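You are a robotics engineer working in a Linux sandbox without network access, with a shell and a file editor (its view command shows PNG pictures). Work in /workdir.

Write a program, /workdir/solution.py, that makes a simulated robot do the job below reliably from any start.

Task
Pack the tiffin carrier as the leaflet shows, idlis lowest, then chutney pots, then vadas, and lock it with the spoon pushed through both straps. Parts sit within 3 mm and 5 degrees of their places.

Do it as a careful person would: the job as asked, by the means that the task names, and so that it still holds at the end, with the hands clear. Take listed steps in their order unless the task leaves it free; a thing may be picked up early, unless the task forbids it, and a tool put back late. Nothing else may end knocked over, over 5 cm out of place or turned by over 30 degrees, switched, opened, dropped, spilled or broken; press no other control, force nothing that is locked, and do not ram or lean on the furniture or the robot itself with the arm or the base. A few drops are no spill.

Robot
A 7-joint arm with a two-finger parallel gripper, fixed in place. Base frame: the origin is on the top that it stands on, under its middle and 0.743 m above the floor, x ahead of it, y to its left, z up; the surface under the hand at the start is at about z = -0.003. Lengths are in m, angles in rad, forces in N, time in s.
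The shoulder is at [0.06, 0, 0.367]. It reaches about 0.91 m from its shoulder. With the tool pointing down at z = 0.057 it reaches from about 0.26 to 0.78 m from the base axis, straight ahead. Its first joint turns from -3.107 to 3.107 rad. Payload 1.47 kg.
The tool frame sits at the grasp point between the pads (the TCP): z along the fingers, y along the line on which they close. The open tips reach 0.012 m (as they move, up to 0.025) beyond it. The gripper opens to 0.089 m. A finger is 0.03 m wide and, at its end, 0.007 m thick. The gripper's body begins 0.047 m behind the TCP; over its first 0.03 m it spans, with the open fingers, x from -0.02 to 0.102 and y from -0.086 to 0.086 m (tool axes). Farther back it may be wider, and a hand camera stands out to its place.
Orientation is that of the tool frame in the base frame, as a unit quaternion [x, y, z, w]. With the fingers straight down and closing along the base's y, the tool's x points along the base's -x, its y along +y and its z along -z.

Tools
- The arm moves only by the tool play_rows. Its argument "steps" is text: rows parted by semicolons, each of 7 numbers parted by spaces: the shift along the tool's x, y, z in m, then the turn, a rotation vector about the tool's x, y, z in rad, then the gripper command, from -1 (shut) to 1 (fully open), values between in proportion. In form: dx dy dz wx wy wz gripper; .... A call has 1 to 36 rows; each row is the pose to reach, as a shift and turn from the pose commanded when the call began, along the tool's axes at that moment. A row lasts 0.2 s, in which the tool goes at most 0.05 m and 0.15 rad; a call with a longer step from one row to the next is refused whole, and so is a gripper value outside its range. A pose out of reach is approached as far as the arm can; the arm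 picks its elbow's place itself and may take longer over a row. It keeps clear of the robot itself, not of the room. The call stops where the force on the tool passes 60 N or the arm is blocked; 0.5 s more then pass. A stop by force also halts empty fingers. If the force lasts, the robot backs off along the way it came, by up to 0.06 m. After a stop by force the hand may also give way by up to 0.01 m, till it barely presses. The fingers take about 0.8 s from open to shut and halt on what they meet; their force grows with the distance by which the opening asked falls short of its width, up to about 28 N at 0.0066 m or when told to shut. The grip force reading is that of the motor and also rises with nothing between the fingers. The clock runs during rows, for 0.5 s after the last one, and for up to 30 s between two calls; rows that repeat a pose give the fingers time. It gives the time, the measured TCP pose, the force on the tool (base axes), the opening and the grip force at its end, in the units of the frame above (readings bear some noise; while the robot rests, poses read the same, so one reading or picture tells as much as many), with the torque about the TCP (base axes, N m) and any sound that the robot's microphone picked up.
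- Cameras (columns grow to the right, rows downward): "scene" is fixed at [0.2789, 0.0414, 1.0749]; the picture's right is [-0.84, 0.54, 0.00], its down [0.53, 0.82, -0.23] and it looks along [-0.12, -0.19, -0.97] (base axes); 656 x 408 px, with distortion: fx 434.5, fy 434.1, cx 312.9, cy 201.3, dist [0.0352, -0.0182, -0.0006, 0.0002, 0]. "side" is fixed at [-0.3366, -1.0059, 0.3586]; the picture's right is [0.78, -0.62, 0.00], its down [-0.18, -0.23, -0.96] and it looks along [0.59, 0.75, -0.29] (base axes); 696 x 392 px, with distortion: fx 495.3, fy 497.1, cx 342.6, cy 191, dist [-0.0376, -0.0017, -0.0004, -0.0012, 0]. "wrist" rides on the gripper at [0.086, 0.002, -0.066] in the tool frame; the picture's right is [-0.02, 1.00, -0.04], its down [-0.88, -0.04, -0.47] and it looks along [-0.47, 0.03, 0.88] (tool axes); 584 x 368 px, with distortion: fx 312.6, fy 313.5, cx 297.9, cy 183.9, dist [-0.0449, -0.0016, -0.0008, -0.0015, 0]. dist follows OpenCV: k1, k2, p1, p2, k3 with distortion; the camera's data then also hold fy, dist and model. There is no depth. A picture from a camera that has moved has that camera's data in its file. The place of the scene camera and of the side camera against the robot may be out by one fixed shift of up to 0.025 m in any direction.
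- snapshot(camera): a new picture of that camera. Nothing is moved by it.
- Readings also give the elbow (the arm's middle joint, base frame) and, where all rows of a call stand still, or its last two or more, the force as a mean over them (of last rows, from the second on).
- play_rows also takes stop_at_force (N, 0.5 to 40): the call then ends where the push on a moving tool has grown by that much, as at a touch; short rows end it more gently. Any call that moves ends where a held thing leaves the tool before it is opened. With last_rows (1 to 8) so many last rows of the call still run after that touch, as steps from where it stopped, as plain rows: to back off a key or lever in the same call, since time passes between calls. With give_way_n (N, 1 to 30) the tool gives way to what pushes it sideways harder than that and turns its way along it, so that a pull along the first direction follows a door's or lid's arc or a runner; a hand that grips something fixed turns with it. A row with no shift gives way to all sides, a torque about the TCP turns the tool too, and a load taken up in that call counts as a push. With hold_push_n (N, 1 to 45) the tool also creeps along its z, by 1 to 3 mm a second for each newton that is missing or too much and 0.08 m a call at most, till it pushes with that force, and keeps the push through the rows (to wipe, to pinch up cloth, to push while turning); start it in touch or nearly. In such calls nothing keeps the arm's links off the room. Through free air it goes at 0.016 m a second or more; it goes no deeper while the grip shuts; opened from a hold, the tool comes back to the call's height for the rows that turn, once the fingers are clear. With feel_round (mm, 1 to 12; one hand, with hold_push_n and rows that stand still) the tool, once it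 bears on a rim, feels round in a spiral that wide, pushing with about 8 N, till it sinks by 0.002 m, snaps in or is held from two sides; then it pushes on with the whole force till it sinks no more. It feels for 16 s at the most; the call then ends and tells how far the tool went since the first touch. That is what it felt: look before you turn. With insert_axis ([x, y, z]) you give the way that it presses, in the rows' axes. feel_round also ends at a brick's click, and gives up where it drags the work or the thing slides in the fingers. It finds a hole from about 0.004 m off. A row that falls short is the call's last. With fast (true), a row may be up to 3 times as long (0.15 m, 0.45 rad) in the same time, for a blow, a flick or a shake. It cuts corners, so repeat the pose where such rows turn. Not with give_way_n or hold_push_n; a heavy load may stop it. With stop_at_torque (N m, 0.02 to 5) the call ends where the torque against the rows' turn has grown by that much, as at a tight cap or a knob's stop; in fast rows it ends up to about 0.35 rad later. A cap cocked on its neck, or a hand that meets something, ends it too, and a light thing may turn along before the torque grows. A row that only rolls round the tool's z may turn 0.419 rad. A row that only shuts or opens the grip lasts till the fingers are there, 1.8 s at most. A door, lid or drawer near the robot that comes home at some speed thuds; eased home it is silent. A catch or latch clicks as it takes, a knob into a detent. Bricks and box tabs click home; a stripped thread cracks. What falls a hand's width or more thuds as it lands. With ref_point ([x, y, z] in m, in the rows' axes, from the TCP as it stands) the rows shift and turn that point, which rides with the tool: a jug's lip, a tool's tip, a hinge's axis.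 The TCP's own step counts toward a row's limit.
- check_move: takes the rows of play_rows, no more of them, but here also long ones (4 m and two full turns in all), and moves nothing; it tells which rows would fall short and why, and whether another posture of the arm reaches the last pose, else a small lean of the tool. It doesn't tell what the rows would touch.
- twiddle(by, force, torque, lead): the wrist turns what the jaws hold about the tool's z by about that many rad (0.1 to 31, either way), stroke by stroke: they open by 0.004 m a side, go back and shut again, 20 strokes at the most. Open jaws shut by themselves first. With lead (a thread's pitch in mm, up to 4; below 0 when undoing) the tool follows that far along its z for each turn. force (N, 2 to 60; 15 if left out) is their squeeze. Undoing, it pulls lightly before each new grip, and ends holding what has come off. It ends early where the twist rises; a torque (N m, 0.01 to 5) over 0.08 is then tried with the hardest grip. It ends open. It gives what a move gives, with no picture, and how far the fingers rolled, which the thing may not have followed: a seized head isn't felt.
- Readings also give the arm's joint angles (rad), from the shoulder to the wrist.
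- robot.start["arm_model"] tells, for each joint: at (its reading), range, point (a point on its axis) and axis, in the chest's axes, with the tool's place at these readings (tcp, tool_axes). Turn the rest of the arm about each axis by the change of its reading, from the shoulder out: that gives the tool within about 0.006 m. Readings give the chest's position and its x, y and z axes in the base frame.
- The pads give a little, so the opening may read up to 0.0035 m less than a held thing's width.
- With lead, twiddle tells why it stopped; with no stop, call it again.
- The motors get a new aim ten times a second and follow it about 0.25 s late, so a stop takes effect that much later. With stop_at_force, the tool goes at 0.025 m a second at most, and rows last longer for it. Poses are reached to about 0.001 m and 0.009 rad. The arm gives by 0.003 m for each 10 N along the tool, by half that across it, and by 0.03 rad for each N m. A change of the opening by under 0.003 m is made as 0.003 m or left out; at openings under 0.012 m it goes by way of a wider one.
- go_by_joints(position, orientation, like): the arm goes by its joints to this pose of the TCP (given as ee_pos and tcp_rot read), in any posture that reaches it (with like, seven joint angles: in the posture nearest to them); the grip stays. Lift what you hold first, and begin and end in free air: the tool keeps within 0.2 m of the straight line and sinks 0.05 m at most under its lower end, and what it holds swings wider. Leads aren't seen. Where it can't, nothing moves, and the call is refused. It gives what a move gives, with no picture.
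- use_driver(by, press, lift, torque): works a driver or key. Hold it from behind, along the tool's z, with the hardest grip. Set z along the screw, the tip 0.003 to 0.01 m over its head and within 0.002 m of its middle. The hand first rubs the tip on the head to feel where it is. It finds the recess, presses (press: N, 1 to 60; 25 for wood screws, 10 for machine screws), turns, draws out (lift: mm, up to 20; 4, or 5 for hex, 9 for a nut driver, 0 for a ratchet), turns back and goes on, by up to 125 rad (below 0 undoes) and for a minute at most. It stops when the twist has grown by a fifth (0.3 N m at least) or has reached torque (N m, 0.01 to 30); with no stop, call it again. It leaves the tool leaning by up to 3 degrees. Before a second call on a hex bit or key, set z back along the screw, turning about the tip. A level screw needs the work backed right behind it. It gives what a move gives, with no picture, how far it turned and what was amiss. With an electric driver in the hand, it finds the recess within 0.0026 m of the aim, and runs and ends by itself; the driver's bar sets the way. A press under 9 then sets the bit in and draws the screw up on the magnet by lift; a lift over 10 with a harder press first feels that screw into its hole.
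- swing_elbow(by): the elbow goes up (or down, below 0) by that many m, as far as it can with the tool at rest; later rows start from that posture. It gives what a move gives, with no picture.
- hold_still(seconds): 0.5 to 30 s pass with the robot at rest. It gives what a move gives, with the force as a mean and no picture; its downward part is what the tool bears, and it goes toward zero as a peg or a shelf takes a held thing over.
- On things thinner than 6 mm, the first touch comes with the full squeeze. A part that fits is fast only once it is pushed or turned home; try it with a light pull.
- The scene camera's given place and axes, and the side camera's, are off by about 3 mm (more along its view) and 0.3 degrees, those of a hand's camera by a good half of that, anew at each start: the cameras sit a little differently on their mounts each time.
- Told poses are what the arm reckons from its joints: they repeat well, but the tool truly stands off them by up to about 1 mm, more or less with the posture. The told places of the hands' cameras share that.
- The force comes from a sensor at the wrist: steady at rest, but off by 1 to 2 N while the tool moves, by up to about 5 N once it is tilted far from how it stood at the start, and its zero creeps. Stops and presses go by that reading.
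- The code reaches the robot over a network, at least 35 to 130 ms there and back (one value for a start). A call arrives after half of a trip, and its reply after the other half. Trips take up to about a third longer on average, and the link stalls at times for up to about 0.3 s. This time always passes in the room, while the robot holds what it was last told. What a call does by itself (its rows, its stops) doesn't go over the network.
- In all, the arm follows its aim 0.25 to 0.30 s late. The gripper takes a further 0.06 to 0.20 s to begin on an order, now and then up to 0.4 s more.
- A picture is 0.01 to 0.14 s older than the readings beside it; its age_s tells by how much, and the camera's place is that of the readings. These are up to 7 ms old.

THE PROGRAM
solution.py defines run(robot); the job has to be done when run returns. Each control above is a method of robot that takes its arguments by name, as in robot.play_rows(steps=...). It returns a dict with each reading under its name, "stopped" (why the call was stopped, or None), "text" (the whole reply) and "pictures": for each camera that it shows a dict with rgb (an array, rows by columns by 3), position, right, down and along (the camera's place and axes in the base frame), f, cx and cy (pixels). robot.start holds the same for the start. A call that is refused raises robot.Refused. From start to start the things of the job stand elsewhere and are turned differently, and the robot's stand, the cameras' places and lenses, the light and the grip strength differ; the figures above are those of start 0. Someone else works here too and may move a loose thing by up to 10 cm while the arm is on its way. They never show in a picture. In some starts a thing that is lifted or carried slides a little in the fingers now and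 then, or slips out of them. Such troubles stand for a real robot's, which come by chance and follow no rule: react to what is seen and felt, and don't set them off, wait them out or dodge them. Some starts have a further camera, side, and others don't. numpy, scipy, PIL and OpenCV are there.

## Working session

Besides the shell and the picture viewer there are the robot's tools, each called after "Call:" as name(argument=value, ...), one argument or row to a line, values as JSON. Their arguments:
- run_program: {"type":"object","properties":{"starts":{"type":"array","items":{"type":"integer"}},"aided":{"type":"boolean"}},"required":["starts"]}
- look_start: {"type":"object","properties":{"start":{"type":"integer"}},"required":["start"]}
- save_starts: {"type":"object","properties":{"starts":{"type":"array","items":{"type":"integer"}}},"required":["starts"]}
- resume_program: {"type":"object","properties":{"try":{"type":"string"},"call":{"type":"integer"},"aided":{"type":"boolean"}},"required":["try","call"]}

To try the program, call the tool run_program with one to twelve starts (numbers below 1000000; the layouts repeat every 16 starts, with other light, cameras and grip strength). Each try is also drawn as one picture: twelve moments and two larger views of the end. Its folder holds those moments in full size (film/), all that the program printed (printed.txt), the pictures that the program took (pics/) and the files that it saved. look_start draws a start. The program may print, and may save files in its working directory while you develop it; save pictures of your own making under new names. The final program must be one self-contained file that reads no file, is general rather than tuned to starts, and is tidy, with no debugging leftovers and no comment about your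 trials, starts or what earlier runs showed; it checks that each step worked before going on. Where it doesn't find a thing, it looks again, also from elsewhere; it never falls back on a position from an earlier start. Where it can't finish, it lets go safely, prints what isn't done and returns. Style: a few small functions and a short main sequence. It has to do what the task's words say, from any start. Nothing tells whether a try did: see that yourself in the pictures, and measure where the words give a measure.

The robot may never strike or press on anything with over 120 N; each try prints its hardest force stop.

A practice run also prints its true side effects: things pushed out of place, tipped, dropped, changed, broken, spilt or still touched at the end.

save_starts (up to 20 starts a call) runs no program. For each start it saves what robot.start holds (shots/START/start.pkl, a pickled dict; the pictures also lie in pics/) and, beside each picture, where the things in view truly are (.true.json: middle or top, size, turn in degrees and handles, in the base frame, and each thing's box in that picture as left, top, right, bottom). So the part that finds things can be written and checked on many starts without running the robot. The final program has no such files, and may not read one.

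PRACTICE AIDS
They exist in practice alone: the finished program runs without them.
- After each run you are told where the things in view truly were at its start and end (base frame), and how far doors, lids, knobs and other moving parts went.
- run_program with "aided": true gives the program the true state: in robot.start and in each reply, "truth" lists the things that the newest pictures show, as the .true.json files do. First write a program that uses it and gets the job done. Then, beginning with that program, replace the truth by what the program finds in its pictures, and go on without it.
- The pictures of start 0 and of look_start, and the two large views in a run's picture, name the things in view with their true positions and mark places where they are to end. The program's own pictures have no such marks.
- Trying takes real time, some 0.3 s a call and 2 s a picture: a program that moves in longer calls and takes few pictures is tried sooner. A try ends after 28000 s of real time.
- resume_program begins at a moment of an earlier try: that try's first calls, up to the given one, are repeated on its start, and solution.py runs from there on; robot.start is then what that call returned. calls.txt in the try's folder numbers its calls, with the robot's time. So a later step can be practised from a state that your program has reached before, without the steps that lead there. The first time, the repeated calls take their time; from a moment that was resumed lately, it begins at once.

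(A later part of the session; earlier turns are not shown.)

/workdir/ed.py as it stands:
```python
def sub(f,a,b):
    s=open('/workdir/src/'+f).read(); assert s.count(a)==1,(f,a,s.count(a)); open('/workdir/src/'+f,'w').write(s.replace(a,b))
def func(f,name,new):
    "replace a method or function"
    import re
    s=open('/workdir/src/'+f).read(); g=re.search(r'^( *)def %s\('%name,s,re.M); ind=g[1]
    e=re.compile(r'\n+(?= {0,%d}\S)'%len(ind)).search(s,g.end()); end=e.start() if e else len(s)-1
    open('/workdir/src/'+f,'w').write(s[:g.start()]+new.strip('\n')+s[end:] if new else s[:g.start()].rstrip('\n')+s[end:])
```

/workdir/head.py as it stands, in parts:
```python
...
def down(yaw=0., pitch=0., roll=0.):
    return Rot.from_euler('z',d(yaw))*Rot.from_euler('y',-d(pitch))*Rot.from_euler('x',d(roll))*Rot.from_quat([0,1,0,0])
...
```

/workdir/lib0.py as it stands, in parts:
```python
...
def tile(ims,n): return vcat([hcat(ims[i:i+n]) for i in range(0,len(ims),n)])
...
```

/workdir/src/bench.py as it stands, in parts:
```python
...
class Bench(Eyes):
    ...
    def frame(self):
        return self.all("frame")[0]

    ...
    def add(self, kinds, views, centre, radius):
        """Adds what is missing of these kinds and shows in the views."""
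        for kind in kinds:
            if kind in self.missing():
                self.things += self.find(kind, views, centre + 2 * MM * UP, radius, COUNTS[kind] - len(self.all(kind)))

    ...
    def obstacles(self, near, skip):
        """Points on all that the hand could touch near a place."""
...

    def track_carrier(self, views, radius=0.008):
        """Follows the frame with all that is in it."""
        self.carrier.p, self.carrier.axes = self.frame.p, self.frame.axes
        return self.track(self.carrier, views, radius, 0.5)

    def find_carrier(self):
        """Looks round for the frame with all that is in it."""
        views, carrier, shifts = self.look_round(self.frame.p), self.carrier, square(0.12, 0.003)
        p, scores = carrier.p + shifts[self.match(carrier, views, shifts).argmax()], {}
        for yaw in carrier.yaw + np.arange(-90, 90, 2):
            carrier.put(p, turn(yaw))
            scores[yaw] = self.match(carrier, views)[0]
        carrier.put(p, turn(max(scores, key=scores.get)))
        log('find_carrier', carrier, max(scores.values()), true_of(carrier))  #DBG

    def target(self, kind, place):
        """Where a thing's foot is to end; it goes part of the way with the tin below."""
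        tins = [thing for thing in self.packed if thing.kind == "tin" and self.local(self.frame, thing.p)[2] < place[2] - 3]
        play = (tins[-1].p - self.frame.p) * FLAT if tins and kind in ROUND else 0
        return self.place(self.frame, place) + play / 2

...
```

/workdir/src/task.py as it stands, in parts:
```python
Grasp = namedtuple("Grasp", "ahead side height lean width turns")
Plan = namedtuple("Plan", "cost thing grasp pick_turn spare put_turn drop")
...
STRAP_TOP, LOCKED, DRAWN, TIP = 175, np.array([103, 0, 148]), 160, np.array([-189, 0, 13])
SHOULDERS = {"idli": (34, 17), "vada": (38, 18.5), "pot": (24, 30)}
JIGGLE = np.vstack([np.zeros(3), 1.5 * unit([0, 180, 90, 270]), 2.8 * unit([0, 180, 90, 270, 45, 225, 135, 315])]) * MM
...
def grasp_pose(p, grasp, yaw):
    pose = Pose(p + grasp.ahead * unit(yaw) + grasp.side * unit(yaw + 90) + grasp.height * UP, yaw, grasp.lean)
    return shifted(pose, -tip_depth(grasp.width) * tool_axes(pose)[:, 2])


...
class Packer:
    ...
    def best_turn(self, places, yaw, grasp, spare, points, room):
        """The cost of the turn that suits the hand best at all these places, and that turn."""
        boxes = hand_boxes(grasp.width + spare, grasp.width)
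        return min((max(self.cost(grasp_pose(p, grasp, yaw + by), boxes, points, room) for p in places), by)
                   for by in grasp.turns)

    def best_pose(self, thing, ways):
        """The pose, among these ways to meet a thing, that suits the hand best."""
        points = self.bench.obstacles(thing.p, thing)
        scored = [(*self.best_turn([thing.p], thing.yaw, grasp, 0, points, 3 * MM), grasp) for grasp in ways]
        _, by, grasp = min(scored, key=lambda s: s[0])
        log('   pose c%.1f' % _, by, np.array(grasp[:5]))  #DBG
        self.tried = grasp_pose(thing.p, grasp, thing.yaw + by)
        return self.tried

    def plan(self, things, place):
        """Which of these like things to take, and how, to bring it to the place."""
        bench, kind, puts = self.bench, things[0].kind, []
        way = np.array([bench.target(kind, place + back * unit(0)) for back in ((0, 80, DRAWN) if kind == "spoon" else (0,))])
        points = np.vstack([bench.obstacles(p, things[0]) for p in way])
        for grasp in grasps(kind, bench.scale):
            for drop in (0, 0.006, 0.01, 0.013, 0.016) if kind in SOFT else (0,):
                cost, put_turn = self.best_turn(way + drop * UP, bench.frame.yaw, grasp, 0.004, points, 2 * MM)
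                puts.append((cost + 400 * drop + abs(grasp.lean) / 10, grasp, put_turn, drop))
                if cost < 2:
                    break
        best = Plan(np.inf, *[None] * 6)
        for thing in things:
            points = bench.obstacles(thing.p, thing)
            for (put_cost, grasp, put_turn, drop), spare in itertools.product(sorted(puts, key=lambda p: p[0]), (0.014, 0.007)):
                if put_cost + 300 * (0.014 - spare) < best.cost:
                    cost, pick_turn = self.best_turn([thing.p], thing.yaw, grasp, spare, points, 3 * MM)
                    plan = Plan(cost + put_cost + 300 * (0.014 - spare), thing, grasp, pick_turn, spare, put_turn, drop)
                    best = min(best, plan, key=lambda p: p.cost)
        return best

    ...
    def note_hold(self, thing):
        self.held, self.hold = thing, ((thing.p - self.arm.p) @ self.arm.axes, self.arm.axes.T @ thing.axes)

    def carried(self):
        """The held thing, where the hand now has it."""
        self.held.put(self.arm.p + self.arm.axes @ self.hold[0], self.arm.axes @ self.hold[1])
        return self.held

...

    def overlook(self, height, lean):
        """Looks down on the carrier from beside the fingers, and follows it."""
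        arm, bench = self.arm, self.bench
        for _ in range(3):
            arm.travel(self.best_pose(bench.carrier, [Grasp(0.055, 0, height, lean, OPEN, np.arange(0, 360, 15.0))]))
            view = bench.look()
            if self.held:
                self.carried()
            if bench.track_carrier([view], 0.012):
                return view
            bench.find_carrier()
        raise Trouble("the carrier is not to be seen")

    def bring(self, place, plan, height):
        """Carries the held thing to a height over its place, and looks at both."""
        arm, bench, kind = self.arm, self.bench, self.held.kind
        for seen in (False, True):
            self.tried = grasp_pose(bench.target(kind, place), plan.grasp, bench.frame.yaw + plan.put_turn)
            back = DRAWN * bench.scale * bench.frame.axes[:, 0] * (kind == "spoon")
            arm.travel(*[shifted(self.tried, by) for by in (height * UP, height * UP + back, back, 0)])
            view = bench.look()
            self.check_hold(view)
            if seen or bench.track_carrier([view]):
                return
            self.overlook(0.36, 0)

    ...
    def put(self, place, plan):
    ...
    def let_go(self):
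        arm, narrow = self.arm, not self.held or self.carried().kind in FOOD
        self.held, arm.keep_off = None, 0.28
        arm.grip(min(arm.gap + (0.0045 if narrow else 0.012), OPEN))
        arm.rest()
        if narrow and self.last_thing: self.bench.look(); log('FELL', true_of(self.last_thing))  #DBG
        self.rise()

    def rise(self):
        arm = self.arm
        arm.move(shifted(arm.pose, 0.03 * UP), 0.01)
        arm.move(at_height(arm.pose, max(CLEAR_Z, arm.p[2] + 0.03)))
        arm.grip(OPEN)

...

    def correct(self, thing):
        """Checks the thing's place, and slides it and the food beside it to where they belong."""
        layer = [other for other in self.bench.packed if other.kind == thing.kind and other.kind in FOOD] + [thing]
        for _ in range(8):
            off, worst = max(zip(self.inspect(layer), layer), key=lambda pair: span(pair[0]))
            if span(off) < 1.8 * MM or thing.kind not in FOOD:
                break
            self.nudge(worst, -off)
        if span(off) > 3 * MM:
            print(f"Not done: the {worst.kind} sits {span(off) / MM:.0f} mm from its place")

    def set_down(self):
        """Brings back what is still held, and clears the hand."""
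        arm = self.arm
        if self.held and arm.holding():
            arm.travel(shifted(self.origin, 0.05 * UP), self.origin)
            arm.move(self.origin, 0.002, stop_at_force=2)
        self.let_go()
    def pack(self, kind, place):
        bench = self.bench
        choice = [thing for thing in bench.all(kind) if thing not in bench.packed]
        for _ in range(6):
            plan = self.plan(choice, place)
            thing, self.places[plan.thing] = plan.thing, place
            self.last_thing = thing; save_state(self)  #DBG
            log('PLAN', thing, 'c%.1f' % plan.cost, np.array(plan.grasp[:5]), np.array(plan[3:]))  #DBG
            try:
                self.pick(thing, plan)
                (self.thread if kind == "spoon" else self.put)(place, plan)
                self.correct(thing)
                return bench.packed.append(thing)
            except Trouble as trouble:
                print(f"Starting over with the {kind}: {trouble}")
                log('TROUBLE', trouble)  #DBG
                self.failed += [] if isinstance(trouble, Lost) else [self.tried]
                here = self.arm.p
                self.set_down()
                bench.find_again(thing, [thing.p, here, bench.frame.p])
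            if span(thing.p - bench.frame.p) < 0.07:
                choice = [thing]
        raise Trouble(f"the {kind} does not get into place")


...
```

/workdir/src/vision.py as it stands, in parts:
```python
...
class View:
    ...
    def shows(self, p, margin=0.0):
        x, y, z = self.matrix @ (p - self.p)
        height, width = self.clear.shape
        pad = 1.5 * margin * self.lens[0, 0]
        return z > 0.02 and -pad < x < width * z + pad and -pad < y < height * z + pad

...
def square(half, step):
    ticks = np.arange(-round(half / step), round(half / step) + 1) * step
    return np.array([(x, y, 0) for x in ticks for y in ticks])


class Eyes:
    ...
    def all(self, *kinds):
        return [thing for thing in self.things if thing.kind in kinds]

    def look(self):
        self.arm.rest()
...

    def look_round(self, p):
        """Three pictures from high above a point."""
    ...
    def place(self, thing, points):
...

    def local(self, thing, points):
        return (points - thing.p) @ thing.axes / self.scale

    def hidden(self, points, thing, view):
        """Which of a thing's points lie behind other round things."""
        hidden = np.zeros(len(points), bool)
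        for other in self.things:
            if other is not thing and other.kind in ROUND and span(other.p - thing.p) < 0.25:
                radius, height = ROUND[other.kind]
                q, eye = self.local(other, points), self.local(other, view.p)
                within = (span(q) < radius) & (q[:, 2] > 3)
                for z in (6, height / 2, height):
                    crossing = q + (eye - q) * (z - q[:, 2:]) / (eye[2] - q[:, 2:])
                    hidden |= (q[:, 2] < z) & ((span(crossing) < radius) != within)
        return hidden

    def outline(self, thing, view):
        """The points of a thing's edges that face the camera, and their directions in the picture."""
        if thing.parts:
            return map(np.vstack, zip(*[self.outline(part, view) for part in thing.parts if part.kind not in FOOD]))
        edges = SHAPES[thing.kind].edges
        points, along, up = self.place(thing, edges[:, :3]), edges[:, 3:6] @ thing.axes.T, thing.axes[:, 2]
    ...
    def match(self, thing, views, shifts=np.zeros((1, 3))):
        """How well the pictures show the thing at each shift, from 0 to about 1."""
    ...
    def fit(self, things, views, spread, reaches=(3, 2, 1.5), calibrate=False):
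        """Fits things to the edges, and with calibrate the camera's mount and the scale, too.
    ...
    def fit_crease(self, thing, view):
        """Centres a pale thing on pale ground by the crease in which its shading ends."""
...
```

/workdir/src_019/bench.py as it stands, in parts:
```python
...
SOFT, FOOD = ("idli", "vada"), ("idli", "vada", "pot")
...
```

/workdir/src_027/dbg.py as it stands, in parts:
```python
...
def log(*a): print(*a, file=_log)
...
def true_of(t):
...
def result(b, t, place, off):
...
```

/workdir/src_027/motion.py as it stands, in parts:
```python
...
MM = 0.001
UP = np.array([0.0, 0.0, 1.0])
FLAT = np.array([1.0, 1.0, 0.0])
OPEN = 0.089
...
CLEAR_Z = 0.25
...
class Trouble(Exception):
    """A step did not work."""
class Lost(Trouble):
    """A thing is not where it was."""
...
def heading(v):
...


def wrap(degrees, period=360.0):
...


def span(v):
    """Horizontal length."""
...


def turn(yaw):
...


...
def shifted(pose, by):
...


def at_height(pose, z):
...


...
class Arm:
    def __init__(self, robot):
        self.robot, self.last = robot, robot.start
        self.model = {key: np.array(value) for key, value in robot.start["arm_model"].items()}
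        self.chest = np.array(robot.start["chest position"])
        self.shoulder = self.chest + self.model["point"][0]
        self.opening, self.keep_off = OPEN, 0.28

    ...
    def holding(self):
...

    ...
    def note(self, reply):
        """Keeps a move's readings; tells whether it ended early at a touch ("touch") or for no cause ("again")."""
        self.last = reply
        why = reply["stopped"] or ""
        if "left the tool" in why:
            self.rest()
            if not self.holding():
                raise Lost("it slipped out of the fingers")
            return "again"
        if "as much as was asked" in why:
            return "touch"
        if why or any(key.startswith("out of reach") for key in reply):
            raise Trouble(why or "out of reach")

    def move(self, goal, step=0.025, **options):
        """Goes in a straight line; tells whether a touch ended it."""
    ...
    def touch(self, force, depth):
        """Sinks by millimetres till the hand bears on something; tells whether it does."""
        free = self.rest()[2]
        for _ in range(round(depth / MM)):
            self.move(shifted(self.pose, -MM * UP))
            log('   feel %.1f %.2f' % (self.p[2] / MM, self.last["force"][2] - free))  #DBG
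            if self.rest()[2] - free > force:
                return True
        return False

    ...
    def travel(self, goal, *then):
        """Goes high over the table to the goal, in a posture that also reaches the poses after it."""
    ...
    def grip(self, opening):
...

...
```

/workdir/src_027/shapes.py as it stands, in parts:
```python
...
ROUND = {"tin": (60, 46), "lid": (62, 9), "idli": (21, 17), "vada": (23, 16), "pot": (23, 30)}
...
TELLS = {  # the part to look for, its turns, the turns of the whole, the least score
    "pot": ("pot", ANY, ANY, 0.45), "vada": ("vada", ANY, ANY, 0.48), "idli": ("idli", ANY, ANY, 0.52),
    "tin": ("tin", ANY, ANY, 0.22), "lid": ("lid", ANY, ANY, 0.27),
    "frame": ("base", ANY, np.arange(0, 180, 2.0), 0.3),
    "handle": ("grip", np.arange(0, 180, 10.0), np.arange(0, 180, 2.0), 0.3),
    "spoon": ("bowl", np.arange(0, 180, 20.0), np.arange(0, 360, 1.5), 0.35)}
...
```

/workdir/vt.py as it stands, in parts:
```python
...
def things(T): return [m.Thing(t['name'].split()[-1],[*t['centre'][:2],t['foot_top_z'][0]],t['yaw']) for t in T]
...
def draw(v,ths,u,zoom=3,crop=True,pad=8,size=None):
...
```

```bash
cd /workdir
python3 - <<'E'
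from ed import *
sub('motion.py','self.opening, self.keep_off = OPEN, 0.28','self.opening, self.keep_off, self.carrying = OPEN, 0.28, False')
sub('motion.py','''            if not self.holding():
                raise Lost("it slipped''','''            if self.carrying and not self.holding():
                raise Lost("it slipped''')
sub('motion.py','''        for _ in range(round(depth / MM)):
            self.move(shifted(self.pose, -MM * UP))''','''        for _ in range(round(depth / 0.0007)):
            self.move(shifted(self.pose, -0.0007 * UP))''')
sub('motion.py','Sinks by millimetres','Sinks in small steps')
func('vision.py','hidden','''
    def hidden(self, points, thing, view):
        """Which of a thing's points lie behind other round things or behind the handle."""
        hidden = np.zeros(len(points), bool)
        for other in self.all("handle", *ROUND):
            if other is thing or span(other.p - thing.p) > 0.25:
                continue
            q, eye = self.local(other, points), self.local(other, view.p)
            radius, height = ROUND.get(other.kind, (0, 42))
            for z in (6, height / 2, height):
                crossing = q + (eye - q) * (z - q[:, 2:]) / (eye[2] - q[:, 2:])
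                if other.kind == "handle":
                    behind = np.all(abs(crossing[:, :2]) < (50, 9), 1)
                else:
                    behind = (span(crossing) < radius) != ((span(q) < radius) & (q[:, 2] > 3))
                hidden |= behind & (q[:, 2] < z)
        return hidden
''')
func('bench.py','track','''
    def track(self, thing, views, radius, least, rise=0.2, tilt=0, spin=0):
        """Follows a thing that should be about where it was; tells whether it is."""
        p, axes = thing.p, thing.axes
        shifts, scores = square(radius, MM), {}
        was = self.match(thing, views[-1:])[0]  #DBG
        shift = shifts[np.argmax(self.match(thing, views[-1:], shifts) - 8 * span(shifts))]
        for by in range(-spin, spin + 1, 2):
            thing.put(p + shift, turn(by) @ axes)
            scores[by] = self.match(thing, views)[0] - 0.02 * (by != 0)
        thing.put(p + shift, turn(max(scores, key=scores.get)) @ axes)
        self.fit([thing], views, (3, rise, tilt, 0 if thing.kind in ROUND else 2))
        thing.score = self.match(thing, views[-1:])[0]
        found = thing.score > least * TELLS[thing.kind][3]
        log('track' if found else 'LOST', thing, 'by', np.round((thing.p - p) / MM, 1), true_of(thing), 'was%.2f' % was, '+%d' % len(thing.parts), 'spun%d' % max(scores, key=scores.get))  #DBG
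        if not found:
            thing.put(p, axes)
        return found
''')
func('bench.py','track_carrier','''
    def track_carrier(self, views, radius=0.008, spin=0):
        """Follows the frame with all that is in it."""
        self.carrier.p, self.carrier.axes = self.frame.p, self.frame.axes
        return self.track(self.carrier, views, radius, 0.5, spin=spin)
''')
func('bench.py','find_carrier','''
    def find_carrier(self):
        """Looks round for the frame with all that is in it."""
        views, carrier, shifts = self.look_round(self.frame.p), self.carrier, square(0.12, 0.003)
        carrier.put(carrier.p + shifts[self.match(carrier, views, shifts).argmax()], carrier.axes)
        self.track_carrier(views, 0.003, 88)
        log('find_carrier', carrier, true_of(carrier))  #DBG
''')
sub('task.py','SHOULDERS = {"idli": (34, 17), "vada": (38, 18.5), "pot": (24, 30)}','TOPS = {"tin": 6, "idli": 20, "pot": 30, "vada": 20, "lid": 28, "handle": 49, "spoon": 11}\nOVERLOOK = 0.245')
func('task.py','best_pose','''
    def best_pose(self, thing, ways, sinking=0.0):
        """The pose, among these ways to meet a thing, that suits the hand best, also that much lower."""
        points, places = self.bench.obstacles(thing.p, thing), [thing.p - by * UP for by in {0.0, sinking}]
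        scored = [(*self.best_turn(places, thing.yaw, grasp, 0, points, 3 * MM), grasp) for grasp in ways]
        _, by, grasp = min(scored, key=lambda s: s[0] + abs(s[2].lean - ways[0].lean) / 4)
        log('   pose c%.1f' % _, by, np.array(grasp[:5]))  #DBG
        self.tried = grasp_pose(thing.p, grasp, thing.yaw + by)
        return self.tried
''')
sub('task.py','''        best = Plan(np.inf, *[None] * 6)
        for thing in things:
''','''        best, farthest = Plan(np.inf, *[None] * 6), max(things, key=lambda thing: span(thing.p - self.arm.shoulder))
        for thing in [farthest] if kind in FOOD and span(farthest.p - self.arm.shoulder) > 0.72 else things:
''')
sub('task.py','''"""Which of these like things to take, and how, to bring it to the place."""''','''"""Which of these like things to take, and how; food at the edge of reach goes first, while the tin has room."""''')
sub('task.py','''self.arm.axes.T @ thing.axes)
''','''self.arm.axes.T @ thing.axes)
        self.arm.carrying = True
''')
sub('task.py','self.held, arm.keep_off = None, 0.28','self.held, arm.carrying, arm.keep_off = None, False, 0.28')
func('task.py','overlook','''
    def overlook(self, height, leans, sinking=0.0):
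        """Looks down on the carrier from beside the fingers, and follows it."""
        arm, bench = self.arm, self.bench
        ways = [Grasp(0.055, 0, height, lean, OPEN, np.arange(0, 360, 15.0)) for lean in leans]
        for _ in range(3):
            pose = self.best_pose(bench.carrier, ways, sinking)
            arm.travel(pose, shifted(pose, -sinking * UP))
            view = bench.look()
            if self.held:
                self.carried()
            if bench.track_carrier([view], 0.012, 16):
                return view
            bench.find_carrier()
        raise Trouble("the carrier is not to be seen")
''')
sub('task.py','self.overlook(0.36, 0)','self.overlook(0.36, (0,))')
func('task.py','inspect','''
    def peer(self, sinking):
        """A picture from lower down."""
        arm, high = self.arm, self.arm.pose
        arm.move(shifted(high, -sinking * UP), 0.005, stop_at_force=3)
        view = self.bench.look()
        arm.move(high)
        return view

    def inspect(self, things):
        """Looks into the carrier, at food from close by; returns how far each of the things is from its place."""
        bench, floor = self.bench, self.places[things[0]][2] * self.bench.scale
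        sinking = OVERLOOK - floor - 0.09 if things[0].kind in FOOD else 0.0
        view = self.overlook(OVERLOOK, (18, 6), sinking)
        for part in [bench.frame] + [part for part in bench.packed if part.kind == "tin"][-1:]:
            bench.track(part, [view], 0.001, 0.7)
        view = self.peer(sinking) if sinking else view
        for thing in things:
            thing.put(thing.p * FLAT + bench.target(thing.kind, self.places[thing]) * UP, turn(thing.yaw))
            if not bench.track(thing, [view], 0.012, 0.7) and thing not in bench.packed:
                raise Lost(f"the {thing.kind} is not where it was put")
            if thing.kind == "idli":
                bench.fit_crease(thing, view)
            result(bench, thing, self.places[thing], thing.p - bench.target(thing.kind, self.places[thing]))  #DBG
        return [thing.p - bench.target(thing.kind, self.places[thing]) for thing in things]
''')
func('task.py','nudge','''
    def nudge(self, thing, by):
        """Slides a thing along, with the shut fingers set lightly on its top."""
        arm, height = self.arm, TOPS[thing.kind] * self.bench.scale
        log('NUDGE', thing.kind, np.round(by / MM, 1))  #DBG
        pose = self.best_pose(thing, [Grasp(0, 0, height + abs(lean) / 5000, lean, 0, np.arange(0, 360, 10.0))
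                                      for lean in (0, -6, 6, -12, 12)])
        arm.grip(0.0)
        arm.travel(at_height(pose, CLEAR_Z), pose)
        if arm.move(shifted(pose, 0.004 * UP), 0.005, stop_at_force=2) or not arm.touch(0.8, 0.01):
            raise Trouble(f"the fingers miss the {thing.kind}")
        arm.move(shifted(arm.pose, by * FLAT), 0.001)
''')
func('task.py','correct','''
    def correct(self, thing):
        """Checks the thing's place, and slides it and the food beside it to where they belong."""
        layer = [other for other in self.bench.packed if other.kind == thing.kind and other.kind in FOOD] + [thing]
        for left in range(2 + 2 * len(layer), -1, -1):
            off, worst = max(zip(self.inspect(layer), layer), key=lambda pair: span(pair[0]))
            if span(off) < 1.7 * MM or not left:
                break
            try:
                self.nudge(worst, -off)
            except Trouble as trouble:
                log('NUDGEFAIL', trouble)  #DBG
                self.failed.append(self.tried)
            self.rise()
        if span(off) > 3 * MM:
            print(f"Not done: the {worst.kind} sits {span(off) / MM:.0f} mm from its place")
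''')
sub('task.py','''        choice = [thing for thing in bench.all(kind) if thing not in bench.packed]
''','''        self.failed, choice = [], [thing for thing in bench.all(kind) if thing not in bench.packed]
''')
E
./mk task.py dbg.py
```

```text
(no output)
```

Call:
run_program(
  starts=[6,10,11,14],
  aided=true,
)

```text
start 6: the program ran to its end; ended at 3193 s after 2385 calls; force stops 0; side effects: none; picture: runs/029_start6/film.png
truly, at the start (base frame, m): tiffin frame middle [0.3, -0.345, 0.079], turned -178.0 degrees; tiffin tin middle [0.336, -0.131, 0.02], turned 166.0 degrees; tiffin tin middle [0.195, -0.128, 0.02], turned -32.0 degrees; tiffin tin middle [0.339, 0.004, 0.02], turned -179.0 degrees; tiffin lid middle [0.208, 0.013, 0.011], turned 134.0 degrees; idli middle [0.331, -0.537, 0.008], turned 56.0 degrees; idli middle [0.339, -0.59, 0.008], turned 79.0 degrees; idli middle [0.197, -0.616, 0.008], turned 86.0 degrees; idli middle [0.213, -0.537, 0.008], turned 161.0 degrees; chutney pot middle [0.282, -0.617, 0.012], turned 33.0 degrees; chutney pot middle [0.338, -0.663, 0.012], turned -26.0 degrees; chutney pot middle [0.359, -0.717, 0.012], turned -155.0 degrees; vada middle [0.369, -0.456, 0.004], turned -111.0 degrees; vada middle [0.2, -0.725, 0.008], turned 109.0 degrees; vada middle [0.275, -0.682, 0.008], turned 161.0 degrees; tiffin handle middle [-0.008, -0.66, 0.018], turned -82.0 degrees
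truly, at the end (base frame, m): tiffin frame middle [0.301, -0.349, 0.079], turned -166.0 degrees; tiffin tin middle [0.302, -0.352, 0.059], turned 146.0 degrees; tiffin tin middle [0.302, -0.352, 0.097], turned 72.0 degrees; tiffin tin middle [0.301, -0.351, 0.02], turned 155.0 degrees; tiffin lid middle [0.302, -0.353, 0.127], turned 69.0 degrees; idli middle [0.266, -0.344, 0.013], turned 91.0 degrees; idli middle [0.301, -0.321, 0.013], turned -134.0 degrees; idli middle [0.309, -0.365, 0.013], turned 158.0 degrees; idli middle [0.276, -0.379, 0.016], turned 113.0 degrees; chutney pot middle [0.329, -0.371, 0.057], turned 80.0 degrees; chutney pot middle [0.301, -0.327, 0.057], turned -48.0 degrees; chutney pot middle [0.278, -0.375, 0.057], turned 143.0 degrees; vada middle [0.331, -0.368, 0.091], turned 166.0 degrees; vada middle [0.278, -0.373, 0.091], turned 66.0 degrees; vada middle [0.3, -0.326, 0.091], turned -30.0 degrees; tiffin handle middle [-0.009, -0.658, 0.018], turned -83.0 degrees
Starting over with the idli: the idli is not where it was
Not done: the tin sits 8 mm from its place
Starting over with the tin: the tin does not seat
Starting over with the tin: the tin does not seat
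Not done: the lid sits 4 mm from its place
Starting over with the handle: the handle does not seat
Starting over with the handle: the handle does not seat
Starting over with the handle: the handle does not seat
Starting over with the handle: the handle does not seat
Starting over with the handle: the handle does not seat
Starting over with the handle: the handle does not seat
Stopped, as the handle does not get into place. Not packed: handle, spoon

start 10: the program ran to its end; ended at 1634 s after 1130 calls; force stops 0; side effects: none; picture: runs/029_start10/film.png
truly, at the start (base frame, m): tiffin frame middle [0.377, -0.276, 0.078], turned -77.0 degrees; tiffin tin middle [0.196, 0.11, 0.021], turned 72.0 degrees; tiffin tin middle [0.22, -0.026, 0.021], turned -27.0 degrees; tiffin tin middle [0.326, 0.149, 0.021], turned 16.0 degrees; tiffin lid middle [0.364, -0.009, 0.012], turned 149.0 degrees; idli middle [0.502, -0.407, 0.008], turned 64.0 degrees; idli middle [0.38, -0.413, 0.008], turned -162.0 degrees; idli middle [0.492, -0.533, 0.008], turned 5.0 degrees; idli middle [0.344, -0.513, 0.008], turned -172.0 degrees; chutney pot middle [0.432, -0.501, 0.013], turned 65.0 degrees; chutney pot middle [0.439, -0.583, 0.013], turned 56.0 degrees; chutney pot middle [0.352, -0.617, 0.013], turned 37.0 degrees; vada middle [0.445, -0.435, 0.008], turned -94.0 degrees; vada middle [0.506, -0.476, 0.008], turned -31.0 degrees; vada middle [0.498, -0.61, 0.008], turned -149.0 degrees; tiffin handle middle [0.18, -0.546, 0.018], turned -95.0 degrees
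truly, at the end (base frame, m): tiffin frame middle [0.379, -0.279, 0.078], turned -79.0 degrees; tiffin tin middle [0.38, -0.28, 0.059], turned -94.0 degrees; tiffin tin middle [0.38, -0.28, 0.097], turned -146.0 degrees; tiffin tin middle [0.38, -0.279, 0.02], turned -53.0 degrees; tiffin lid middle [0.381, -0.28, 0.127], turned 110.0 degrees; idli middle [0.396, -0.253, 0.014], turned 40.0 degrees; idli middle [0.405, -0.298, 0.014], turned 124.0 degrees; idli middle [0.363, -0.306, 0.014], turned -28.0 degrees; idli middle [0.353, -0.262, 0.014], turned -150.0 degrees; chutney pot middle [0.361, -0.259, 0.057], turned 79.0 degrees; chutney pot middle [0.409, -0.273, 0.057], turned 127.0 degrees; chutney pot middle [0.37, -0.305, 0.057], turned 0.0 degrees; vada middle [0.368, -0.308, 0.09], turned -142.0 degrees; vada middle [0.41, -0.274, 0.09], turned -8.0 degrees; vada middle [0.36, -0.257, 0.09], turned 74.0 degrees; tiffin handle middle [0.381, -0.28, 0.163], turned -79.0 degrees

start 11: the program ran to its end; ended at 2763 s after 2089 calls; force stops 0; side effects: none; picture: runs/029_start11/film.png
truly, at the start (base frame, m): tiffin frame middle [0.295, 0.092, 0.085], turned 140.0 degrees; tiffin tin middle [0.359, 0.344, 0.024], turned -1.0 degrees; tiffin tin middle [0.21, 0.348, 0.024], turned 171.0 degrees; tiffin tin middle [0.362, 0.497, 0.024], turned 74.0 degrees; tiffin lid middle [0.207, 0.499, 0.015], turned -85.0 degrees; idli middle [0.258, -0.305, 0.011], turned -105.0 degrees; idli middle [0.383, -0.184, 0.011], turned 110.0 degrees; idli middle [0.266, -0.134, 0.011], turned -64.0 degrees; idli middle [0.407, -0.243, 0.011], turned -98.0 degrees; chutney pot middle [0.406, -0.117, 0.016], turned 121.0 degrees; chutney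 pot middle [0.258, -0.21, 0.016], turned 79.0 degrees; chutney pot middle [0.386, -0.318, 0.016], turned 112.0 degrees; vada middle [0.321, -0.15, 0.011], turned -13.0 degrees; vada middle [0.329, -0.212, 0.011], turned 119.0 degrees; vada middle [0.324, -0.273, 0.011], turned 158.0 degrees; tiffin handle middle [0.206, -0.208, 0.026], turned 88.0 degrees
truly, at the end (base frame, m): tiffin frame middle [0.298, 0.094, 0.085], turned 143.0 degrees; tiffin tin middle [0.3, 0.096, 0.105], turned -46.0 degrees; tiffin tin middle [0.298, 0.094, 0.024], turned 75.0 degrees; tiffin tin middle [0.299, 0.095, 0.064], turned -3.0 degrees; tiffin lid middle [0.301, 0.096, 0.136], turned -129.0 degrees; idli middle [0.305, 0.061, 0.017], turned -118.0 degrees; idli middle [0.332, 0.1, 0.017], turned 109.0 degrees; idli middle [0.265, 0.089, 0.017], turned -25.0 degrees; idli middle [0.294, 0.127, 0.017], turned 33.0 degrees; chutney pot middle [0.313, 0.067, 0.062], turned 78.0 degrees; chutney pot middle [0.316, 0.12, 0.062], turned 172.0 degrees; chutney pot middle [0.269, 0.098, 0.062], turned 150.0 degrees; vada middle [0.316, 0.072, 0.098], turned -29.0 degrees; vada middle [0.318, 0.121, 0.098], turned -143.0 degrees; vada middle [0.268, 0.095, 0.098], turned -157.0 degrees; tiffin handle middle [0.226, -0.183, 0.013], turned 85.0 degrees
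Starting over with the tin: the tin is not where it was
Starting over with the pot: it slipped out of the fingers
Not done: the vada sits 3 mm from its place
Not done: the vada sits 5 mm from its place
Starting over with the handle: the handle does not seat
Starting over with the handle: out of reach
Starting over with the handle: the handle does not seat
Starting over with the handle: the handle does not seat
Starting over with the handle: the handle does not seat
Starting over with the handle: it slipped out of the fingers
Stopped, as the handle does not get into place. Not packed: handle, spoon

start 14: the program ran to its end; ended at 1553 s after 1080 calls; force stops 0; side effects: none; picture: runs/029_start14/film.png
truly, at the start (base frame, m): tiffin frame middle [0.414, 0.197, 0.076], turned -111.0 degrees; tiffin tin middle [0.608, 0.541, 0.019], turned -80.0 degrees; tiffin tin middle [0.655, 0.32, 0.019], turned -59.0 degrees; tiffin tin middle [0.735, 0.442, 0.019], turned 1.0 degrees; tiffin lid middle [0.512, 0.41, 0.01], turned -69.0 degrees; idli middle [0.554, 0.094, 0.002], turned -164.0 degrees; idli middle [0.433, -0.082, 0.006], turned -21.0 degrees; idli middle [0.331, -0.165, 0.006], turned -34.0 degrees; idli middle [0.328, 0.009, 0.006], turned -106.0 degrees; chutney pot middle [0.355, -0.219, 0.011], turned 151.0 degrees; chutney pot middle [0.25, -0.153, 0.011], turned -169.0 degrees; chutney pot middle [0.359, -0.109, 0.011], turned -119.0 degrees; vada middle [0.481, 0.036, 0.002], turned 171.0 degrees; vada middle [0.399, -0.167, 0.006], turned -40.0 degrees; vada middle [0.289, -0.084, 0.006], turned 66.0 degrees; tiffin handle middle [0.244, -0.051, 0.02], turned 65.0 degrees
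truly, at the end (base frame, m): tiffin frame middle [0.414, 0.197, 0.076], turned -111.0 degrees; tiffin tin middle [0.415, 0.197, 0.056], turned -110.0 degrees; tiffin tin middle [0.414, 0.198, 0.018], turned -50.0 degrees; tiffin tin middle [0.414, 0.196, 0.095], turned 58.0 degrees; tiffin lid middle [0.414, 0.197, 0.124], turned -79.0 degrees; idli middle [0.401, 0.227, 0.011], turned -75.0 degrees; idli middle [0.428, 0.17, 0.011], turned -86.0 degrees; idli middle [0.386, 0.186, 0.011], turned 40.0 degrees; idli middle [0.443, 0.211, 0.011], turned -166.0 degrees; chutney pot middle [0.392, 0.179, 0.055], turned 57.0 degrees; chutney pot middle [0.442, 0.187, 0.055], turned -155.0 degrees; chutney pot middle [0.409, 0.227, 0.055], turned -10.0 degrees; vada middle [0.41, 0.227, 0.088], turned -106.0 degrees; vada middle [0.443, 0.185, 0.088], turned -36.0 degrees; vada middle [0.391, 0.178, 0.088], turned 135.0 degrees; tiffin handle middle [0.414, 0.197, 0.161], turned 69.0 degrees
Starting over with the tin: the tin does not seat
Starting over with the spoon: the spoon is not where it was put
Stopped, as the spoon is not to be found. Not packed: spoon
```

```bash
cd /workdir && ./rs 029; cat fm | head -20; ./fm '029*' | head -20
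```

```text
6: t1.4/1.4 i1.2/1.5 i1.2/0.9 i1.1/1.1 ! i0.3/1.1 t16.3/3.2 > t13.9/2.3 > t9.8/2.3 > t8.9/2.3 > t8.5/1.5 p0.8/4.1 p0.7/11.9 p0.2/7.3 > p0.2/8.0 ! ! t3.7/1.4 > t2.6/2.8 > t2.6/2.2 > t2.6/2.2 > t2.9/2.8 v2.9/5.2 > v2.2/4.5 > v1.6/4.9 v1.0/10.0 > v1.9/10.0 > v2.5/10.0 > v2.5/10.0 > v2.4/10.0 > v2.6/10.0 > v2.2/10.0 v0.3/8.0 > v0.4/8.0 > v0.6/8.0 > v1.0/8.0 > v0.3/8.0 > v0.6/8.0 > v0.8/8.0 > v0.8/8.0 > v0.4/8.0 l3.4/4.3 > l4.0/4.1 > l3.6/4.1 > l3.5/4.1 > l3.6/4.1 ! ! ! ! ! !
10: t0.2/0.8 i0.3/0.9 i0.7/0.9 i1.6/1.8 ~ i2.0/1.9 > i1.7/0.9 > i1.3/0.9 t0.3/0.0 p1.1/1.3 ~ p1.6/1.5 ~ p0.7/1.3 > p0.5/1.0 ~ t4.1/2.0 > t0.4/1.0 ~ v0.6/1.0 v2.5/1.7 > v1.1/3.4 v0.9/0.7 l0.4/1.5 h1.0/1.4 ~ s3.2 > s0.6
11: ! t0.8/0.0 i0.5/0.9 i4.2/3.7 > i1.4/1.1 i3.9/4.1 > i1.2/1.5 i2.4/2.1 > i0.3/0.1 t0.6/1.0 ! p0.6/1.0 p0.5/2.4 ~ p1.4/1.2 t2.0/1.1 > t1.1/2.3 v2.8/2.8 > v1.9/1.7 > v4.5/2.0 > v0.5/2.8 v2.5/4.9 > v1.6/2.7 > v2.4/2.7 > v1.7/2.7 > v2.0/4.5 > v2.2/4.5 > v3.4/3.6 v1.5/4.6 > v1.2/4.6 > v1.3/4.6 > v1.5/4.6 > v1.6/5.1 > v1.9/5.1 > v2.2/5.1 > v0.2/2.4 > v0.6/2.4 l0.6/3.6 ! ! ! ! ! !
14: t0.9/1.0 i1.7/2.4 > i0.3/1.0 i0.7/2.0 i1.3/1.5 i0.5/1.3 t2.8/3.2 > t0.2/1.0 p0.5/1.6 ~ p1.3/0.7 p0.2/0.9 ! t0.5/1.3 v1.2/1.0 v1.8/2.4 > v0.4/0.4 v1.5/2.0 ~ l0.7/0.7 h0.8/0.9 !
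#!/usr/bin/env python3
# fm RUNGLOB [n]: call ranges in which the frame truly moved
import sys,glob,pickle,numpy as np
for d in sorted(glob.glob(f'/workdir/runs/{sys.argv[1]}'),key=lambda s:int(s.split('start')[1])):
    last=None; out=[]
    for f in sorted(glob.glob(d+'/s[0-9]*.pkl')):
        c=pickle.load(open(f,'rb')); q=[q for q in c['truth'] or [] if 'frame' in q['name']]
        if q:
            p=np.array([*q[0]['centre'],q[0]['yaw']/1000])*1000
            if last and abs(p-last[0]).max()>1.5: out.append('%d-%d%s'%(last[1],c['call'],np.round(p-last[0]).astype(int).tolist()))
            last=p,c['call']
    print(d.split('start')[1]+':',' '.join(out[:int((sys.argv+[7])[2])]).replace(', ',' '))
6: 354-369[0 -3 0 12]
10: 1068-1074[0 -3 0 0] 1074-1081[0 -2 0 1] 1081-1088[2 2 0 -3]
11: 1925-1982[3 2 0 3]
14: 
```

```bash
cd /workdir && cat > fr <<'E'
#!/usr/bin/env python3
# fr RUN [n]: frame estimate errors (distance/yaw) at each tracked view; capital = group, f = frame alone
import sys,glob,re,numpy as np
for d in sorted(glob.glob(f'/workdir/runs/{sys.argv[1]}'),key=lambda s:int(s.split('start')[1])):
    o=[]
    for l in open(d+'/log.txt'):
        if ' snap ' in l: k=l.split()[-1][1:].lstrip('0')
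        if l.startswith('PLAN'): o.append('|'+l[5])
        g=re.match(r'(track|LOST) frame.* s(\S+) by.*ERR \[(.*?)\].*dyaw(\S+) .*\+(\d+)',l)
        if g:
            e=np.array(g[3].split(),float); s='%.1f/%.0f'%(np.hypot(*e[:2]),float(g[4])) if g[1]=='track' else 'x'
            o.append(('%s:'%k if g[5]!='0' else 'f')+s.replace('/-0','').replace('/0',''))
    print(d.split('start')[1]+':',' '.join(o[:int((sys.argv+[999])[2])]))
E
chmod +x fr; ./fr 029_start11 100; ./fr 029_start6 42; ./lg 029_start6 352 372 | cut -c1-150
```

```text
11: |t |t 18:0.6 19:0.6 f0.6 |i 22:0.6 25:0.4 f0.3 |i 29:0.4 32:0.4 f0.3 34:0.3 f0.3 |i 38:0.3 41:0.2 f0.2 43:0.4 f0.5 |i 47:0.2 50:0.5 f0.4 52:0.5 f0.6 |t 57:0.8/1 58:1.3/1 f1.6/1 |p |p 67:1.1/1 70:1.2/1 f1.5/1 |p 74:1.3/1 77:1.6/1 f1.8/1 |p 81:1.9/2 84:1.9/1 f1.6/1 |t 89:1.8/2 90:2.9/2 fx 91:2.5/2 fx |v 94:2.4/3 97:2.8/2 f2.8/2 99:3.0/2 fx 101:2.9/2 f4.0/3 103:4.1/4 fx |v 107:4.1/3 110:4.2/4 fx 112:4.2/4 fx 114:4.2/4 fx 116:4.3/4 fx 118:4.3/4 fx 120:4.2/4 fx 122:4.2/4 f3.2/3 |v 126:4.2/2 129:3.1/3 fx 131:3.3/3 f3.4/3 133:3.5/3 f3.5/3 135:3.3/3 f3.2/3 137:3.3/3 f2.9/2 139:2.8/2 f2.3/2 141:2.3/2 f2.2/2 143:2.1/2 f2.2/2 145:2.2/2 f2.7/2 |l 149:3.2/2 150:3.7/3 f2.7/2
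6: |t 12:0.9 13:0.9 f0.9 |i 16:0.6 19:0.9 f0.9 |i 23:0.4 26:0.9 f0.9 |i 30:0.2 33:0.8 f0.8 |i |i 43:0.3 46:0.9 f0.9 |t 51:0.3 52:x 55:x 56:13.6/-12 f13.6/-12 57:13.1/-12 fx 58:11.9/-10 f11.2/-10 59:11.4/-10 f11.5/-10 60:11.2/-10 f10.9/-10 |p 63:11.1/-10 66:11.3/-10 f11.3/-10 |p 70:11.3/-10 73:12.6/-11
 #352 play 4 [325.8 -293.6 236.4] y151.9 l-0.1 F [0.0, 0.5, -1.2] g5.2/27.3 
 #353 hold [325.7 -293.5 236.8] y151.9 l-0.1 F [-0.08, 0.52, -1.08] g5.2/26.6 
 #354 snap s051
track tin[298.5 -343.6 192.7] y-17.9 t0.3 s0.42 by [-0.6 -0.2 -0.6] ERR [-0.5 0.4 0.7] was0.37 +0 spun0
track frame[299.9 -345.3 -6.1] y-178.3 s0.28 by [0.8 -0.1 0.] ERR [-0.1 -0.3 -0.1] dyaw-0.3 was0.22 +6 spun0
 #355 play 4 [326. -296.1 217.6] y151.9 l-0.1 F [-0.2, 0.5, -1.0] g5.2/26.6 
 #356 play 1 [326.1 -295.3 217.1] y151.9 l-0.1 F [0.0, 0.6, -1.2] g5.2/27.5 
 #357 play 32 @3 [326.4 -295.6 92.5] y151.9 l0.0 F [-0.2, 0.5, -0.9] g5.2/26.5 
 #358 play 15 @3 [325.9 -295.1 80.4] y151.9 l0.0 F [-0.1, 0.3, -1.2] g5.2/26.7 TOUCH13
seat 0.7609378741694345
 #359 play 1 [325.8 -295.2 80.4] y151.9 l0.1 F [-0.07, 0.36, -0.49] g16.9/0.1 
 #360 hold [325.8 -295.2 80.4] y151.9 l0.0 F [-0.09, 0.36, -0.21] g16.9/0.1 
 #361 play 4 [325.7 -295.8 110.5] y151.9 l0.1 F [0.0, 0.4, -0.3] g16.9/0.0 
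 #362 play 6 [326.1 -296.1 250.5] y151.9 l0.1 F [-0.2, 0.6, -0.5] g16.9/0.0 
 #363 play 1 [326.1 -296.4 250.4] y151.9 l0.1 F [-0.01, 0.41, -0.18] g88.9/0.0 
 pose c0.0 300.0 [0.055 0. 0.245 18. 0.089]
 #364 play 4 [325.6 -295.9 329.7] y151.9 l0.1 F [0.0, 0.5, -0.2] g88.9/0.2 
 #365 go_b [269.3 -295.2 329.6] y121.6 l18.2 F [-0.2, 0.9, -0.4] g88.9/0.1 
 #367 play 4 [268. -295.4 251.2] y121.6 l17.9 F [0.1, 0.1, -0.1] g88.9/0.1 
 #368 hold [268.3 -295. 251.2] y121.7 l17.9 F [0.01, 0.4, -0.13] g88.9/0.1 
 #369 snap s052
LOST frame[295.3 -342. -6.1] y-179.0 s0.12 by [-4.6 3.3 0.] ERR [-4.7 6. -0.1] dyaw-13.0 was0.00 +6 spun0
 #370 play 4 [268.3 -295.4 330.2] y121.7 l17.9 F [0.0, 0.4, -0.4] g88.9/0.1 
 #371 go_b [245.6 -370.7 330.5] y25.0 l-0.0 F [0.1, 0.5, -0.3] g88.9/0.0 
```

```bash
cd /workdir && cat > t22.py <<'E'
# overlays of the TRUE frame (or kind K): t22.py run:snaps
from t11 import *
def truebench(run,k):
    c=L(f'/workdir/runs/{run}/s{k:03d}.pkl'); b=bench(run); b.things=things(c['truth']); return b,view(c,b.mount)
if __name__=='__main__':
    ims=[]
    for a in sys.argv[1:]:
        run,ks=a.split(':')
        for k in map(int,ks.split(',')):
            b,v=truebench(run,k); ims.append(draw(v,b.all(os.environ.get('K','frame')),b,size=int(os.environ.get('S',420)),pad=20))
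    cv2.imwrite('/tmp/a.png',tile(ims,int(os.environ.get('N',3))))
E
python3 t22.py 029_start6:52,56 029_start11:50,77,90,110 && echo ok
```

```text
ok
```

View /tmp/a.png

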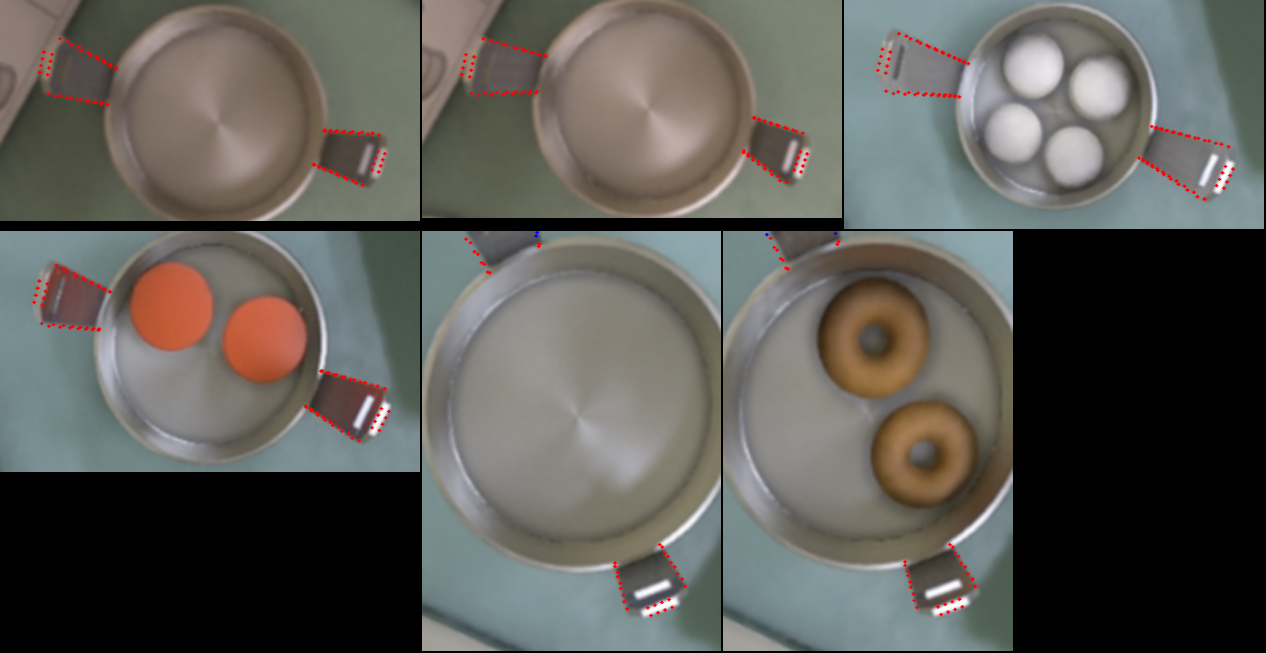

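```bash
cd /workdir && cat > t23.py <<'E'
# accuracy of frame / tin / food fits in the high views
from t22 import *
rng=np.random.default_rng(0)
def highs(pat,every=1):
    for d in sorted(glob.glob(f'runs/{pat}')):
        run=d[5:]; n=0; seen=set()
        for f in sorted(glob.glob(d+'/s[0-9]*.pkl')):
            c=L(f)
            if c['gap']>.08 and .235<c['ee'][2]<.265 and c['truth'] and any('frame' in q['name'] for q in c['truth']):
                fr=[q for q in c['truth'] if 'frame' in q['name']][0]
                key=(tuple(np.round(c['rot'],1)),sum(np.hypot(*np.subtract(q['centre'],fr['centre'])[:2])<.05 for q in c['truth']),max(q['centre'][2] for q in c['truth'] if 'tin' in q['name'])//.02)
                if key not in seen: seen.add(key); yield run,int(f[-7:-4])
if __name__=='__main__':
  R={}
  for run,k in highs(sys.argv[1]):
    b,v=truebench(run,k); f=b.frame; ins=[t for t in b.things if m.span(t.p-f.p)<.05]; lev=int(round((max(t.p[2] for t in ins if t.kind in('tin','lid'))-f.p[2])/b.scale/40))
    both=all(v.shows(b.place(f,[x,0,175]),-.004) for x in (-66,66))
    for t in ins:
        if t.kind in m.ROUND and t.p[2]-f.p[2]<lev*40*b.scale or t.kind=='frame' and not both: continue
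        p,A=t.p,t.axes; t.put(p+rng.normal(0,.0007,3)*m.FLAT,m.turn(t.yaw+rng.normal(0,1)))
        b.track(t,[v],.003,0)
        if t.kind=='idli': b.fit_crease(t,v)
        R.setdefault((t.kind,lev),[]).append([*((t.p-p)@f.axes)[:2]*1000,m.wrap(t.yaw-m.heading(A[:,0]))*(t.kind not in m.ROUND),t.score]); t.put(p,A)
  for key in sorted(R):
    E=np.array(R[key]); print(key,len(E),'rms',np.sqrt((E[:,:3]**2).mean(0)),'max',abs(E[:,:3]).max(0),'score',E[:,3].min().round(2),np.median(E[:,3]).round(2))
E
python3 t23.py '029*'
```

```text
('frame', 0) 19 rms [0.51 0.96 0.66] max [0.87 2.42 2.02] score 0.2 0.35
('frame', 1) 15 rms [0.85 0.78 0.64] max [2.55 2.24 1.99] score 0.21 0.38
('frame', 2) 13 rms [1.06 0.64 0.57] max [3.51 1.27 1.82] score 0.14 0.26
('frame', 3) 6 rms [1.22 0.41 0.94] max [2.66 0.81 1.71] score 0.13 0.16
('handle', 3) 3 rms [0.45 0.72 1.2 ] max [0.63 1.22 2.03] score 0.37 0.52
('idli', 0) 40 rms [0.57 0.51 0.  ] max [1.19 1.24 0.  ] score 0.44 0.53
('lid', 3) 7 rms [0.21 0.57 0.  ] max [0.3  0.77 0.  ] score 0.45 0.49
('pot', 1) 24 rms [0.57 0.62 0.  ] max [1.43 1.39 0.  ] score 0.58 0.77
('tin', 0) 20 rms [0.68 0.44 0.  ] max [1.08 0.9  0.  ] score 0.34 0.39
('tin', 1) 16 rms [0.55 0.66 0.  ] max [1.07 1.37 0.  ] score 0.36 0.39
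('tin', 2) 19 rms [0.6  0.42 0.  ] max [1.43 1.09 0.  ] score 0.36 0.4
('vada', 2) 29 rms [0.56 0.51 0.  ] max [1.62 1.16 0.  ] score 0.56 0.69
```

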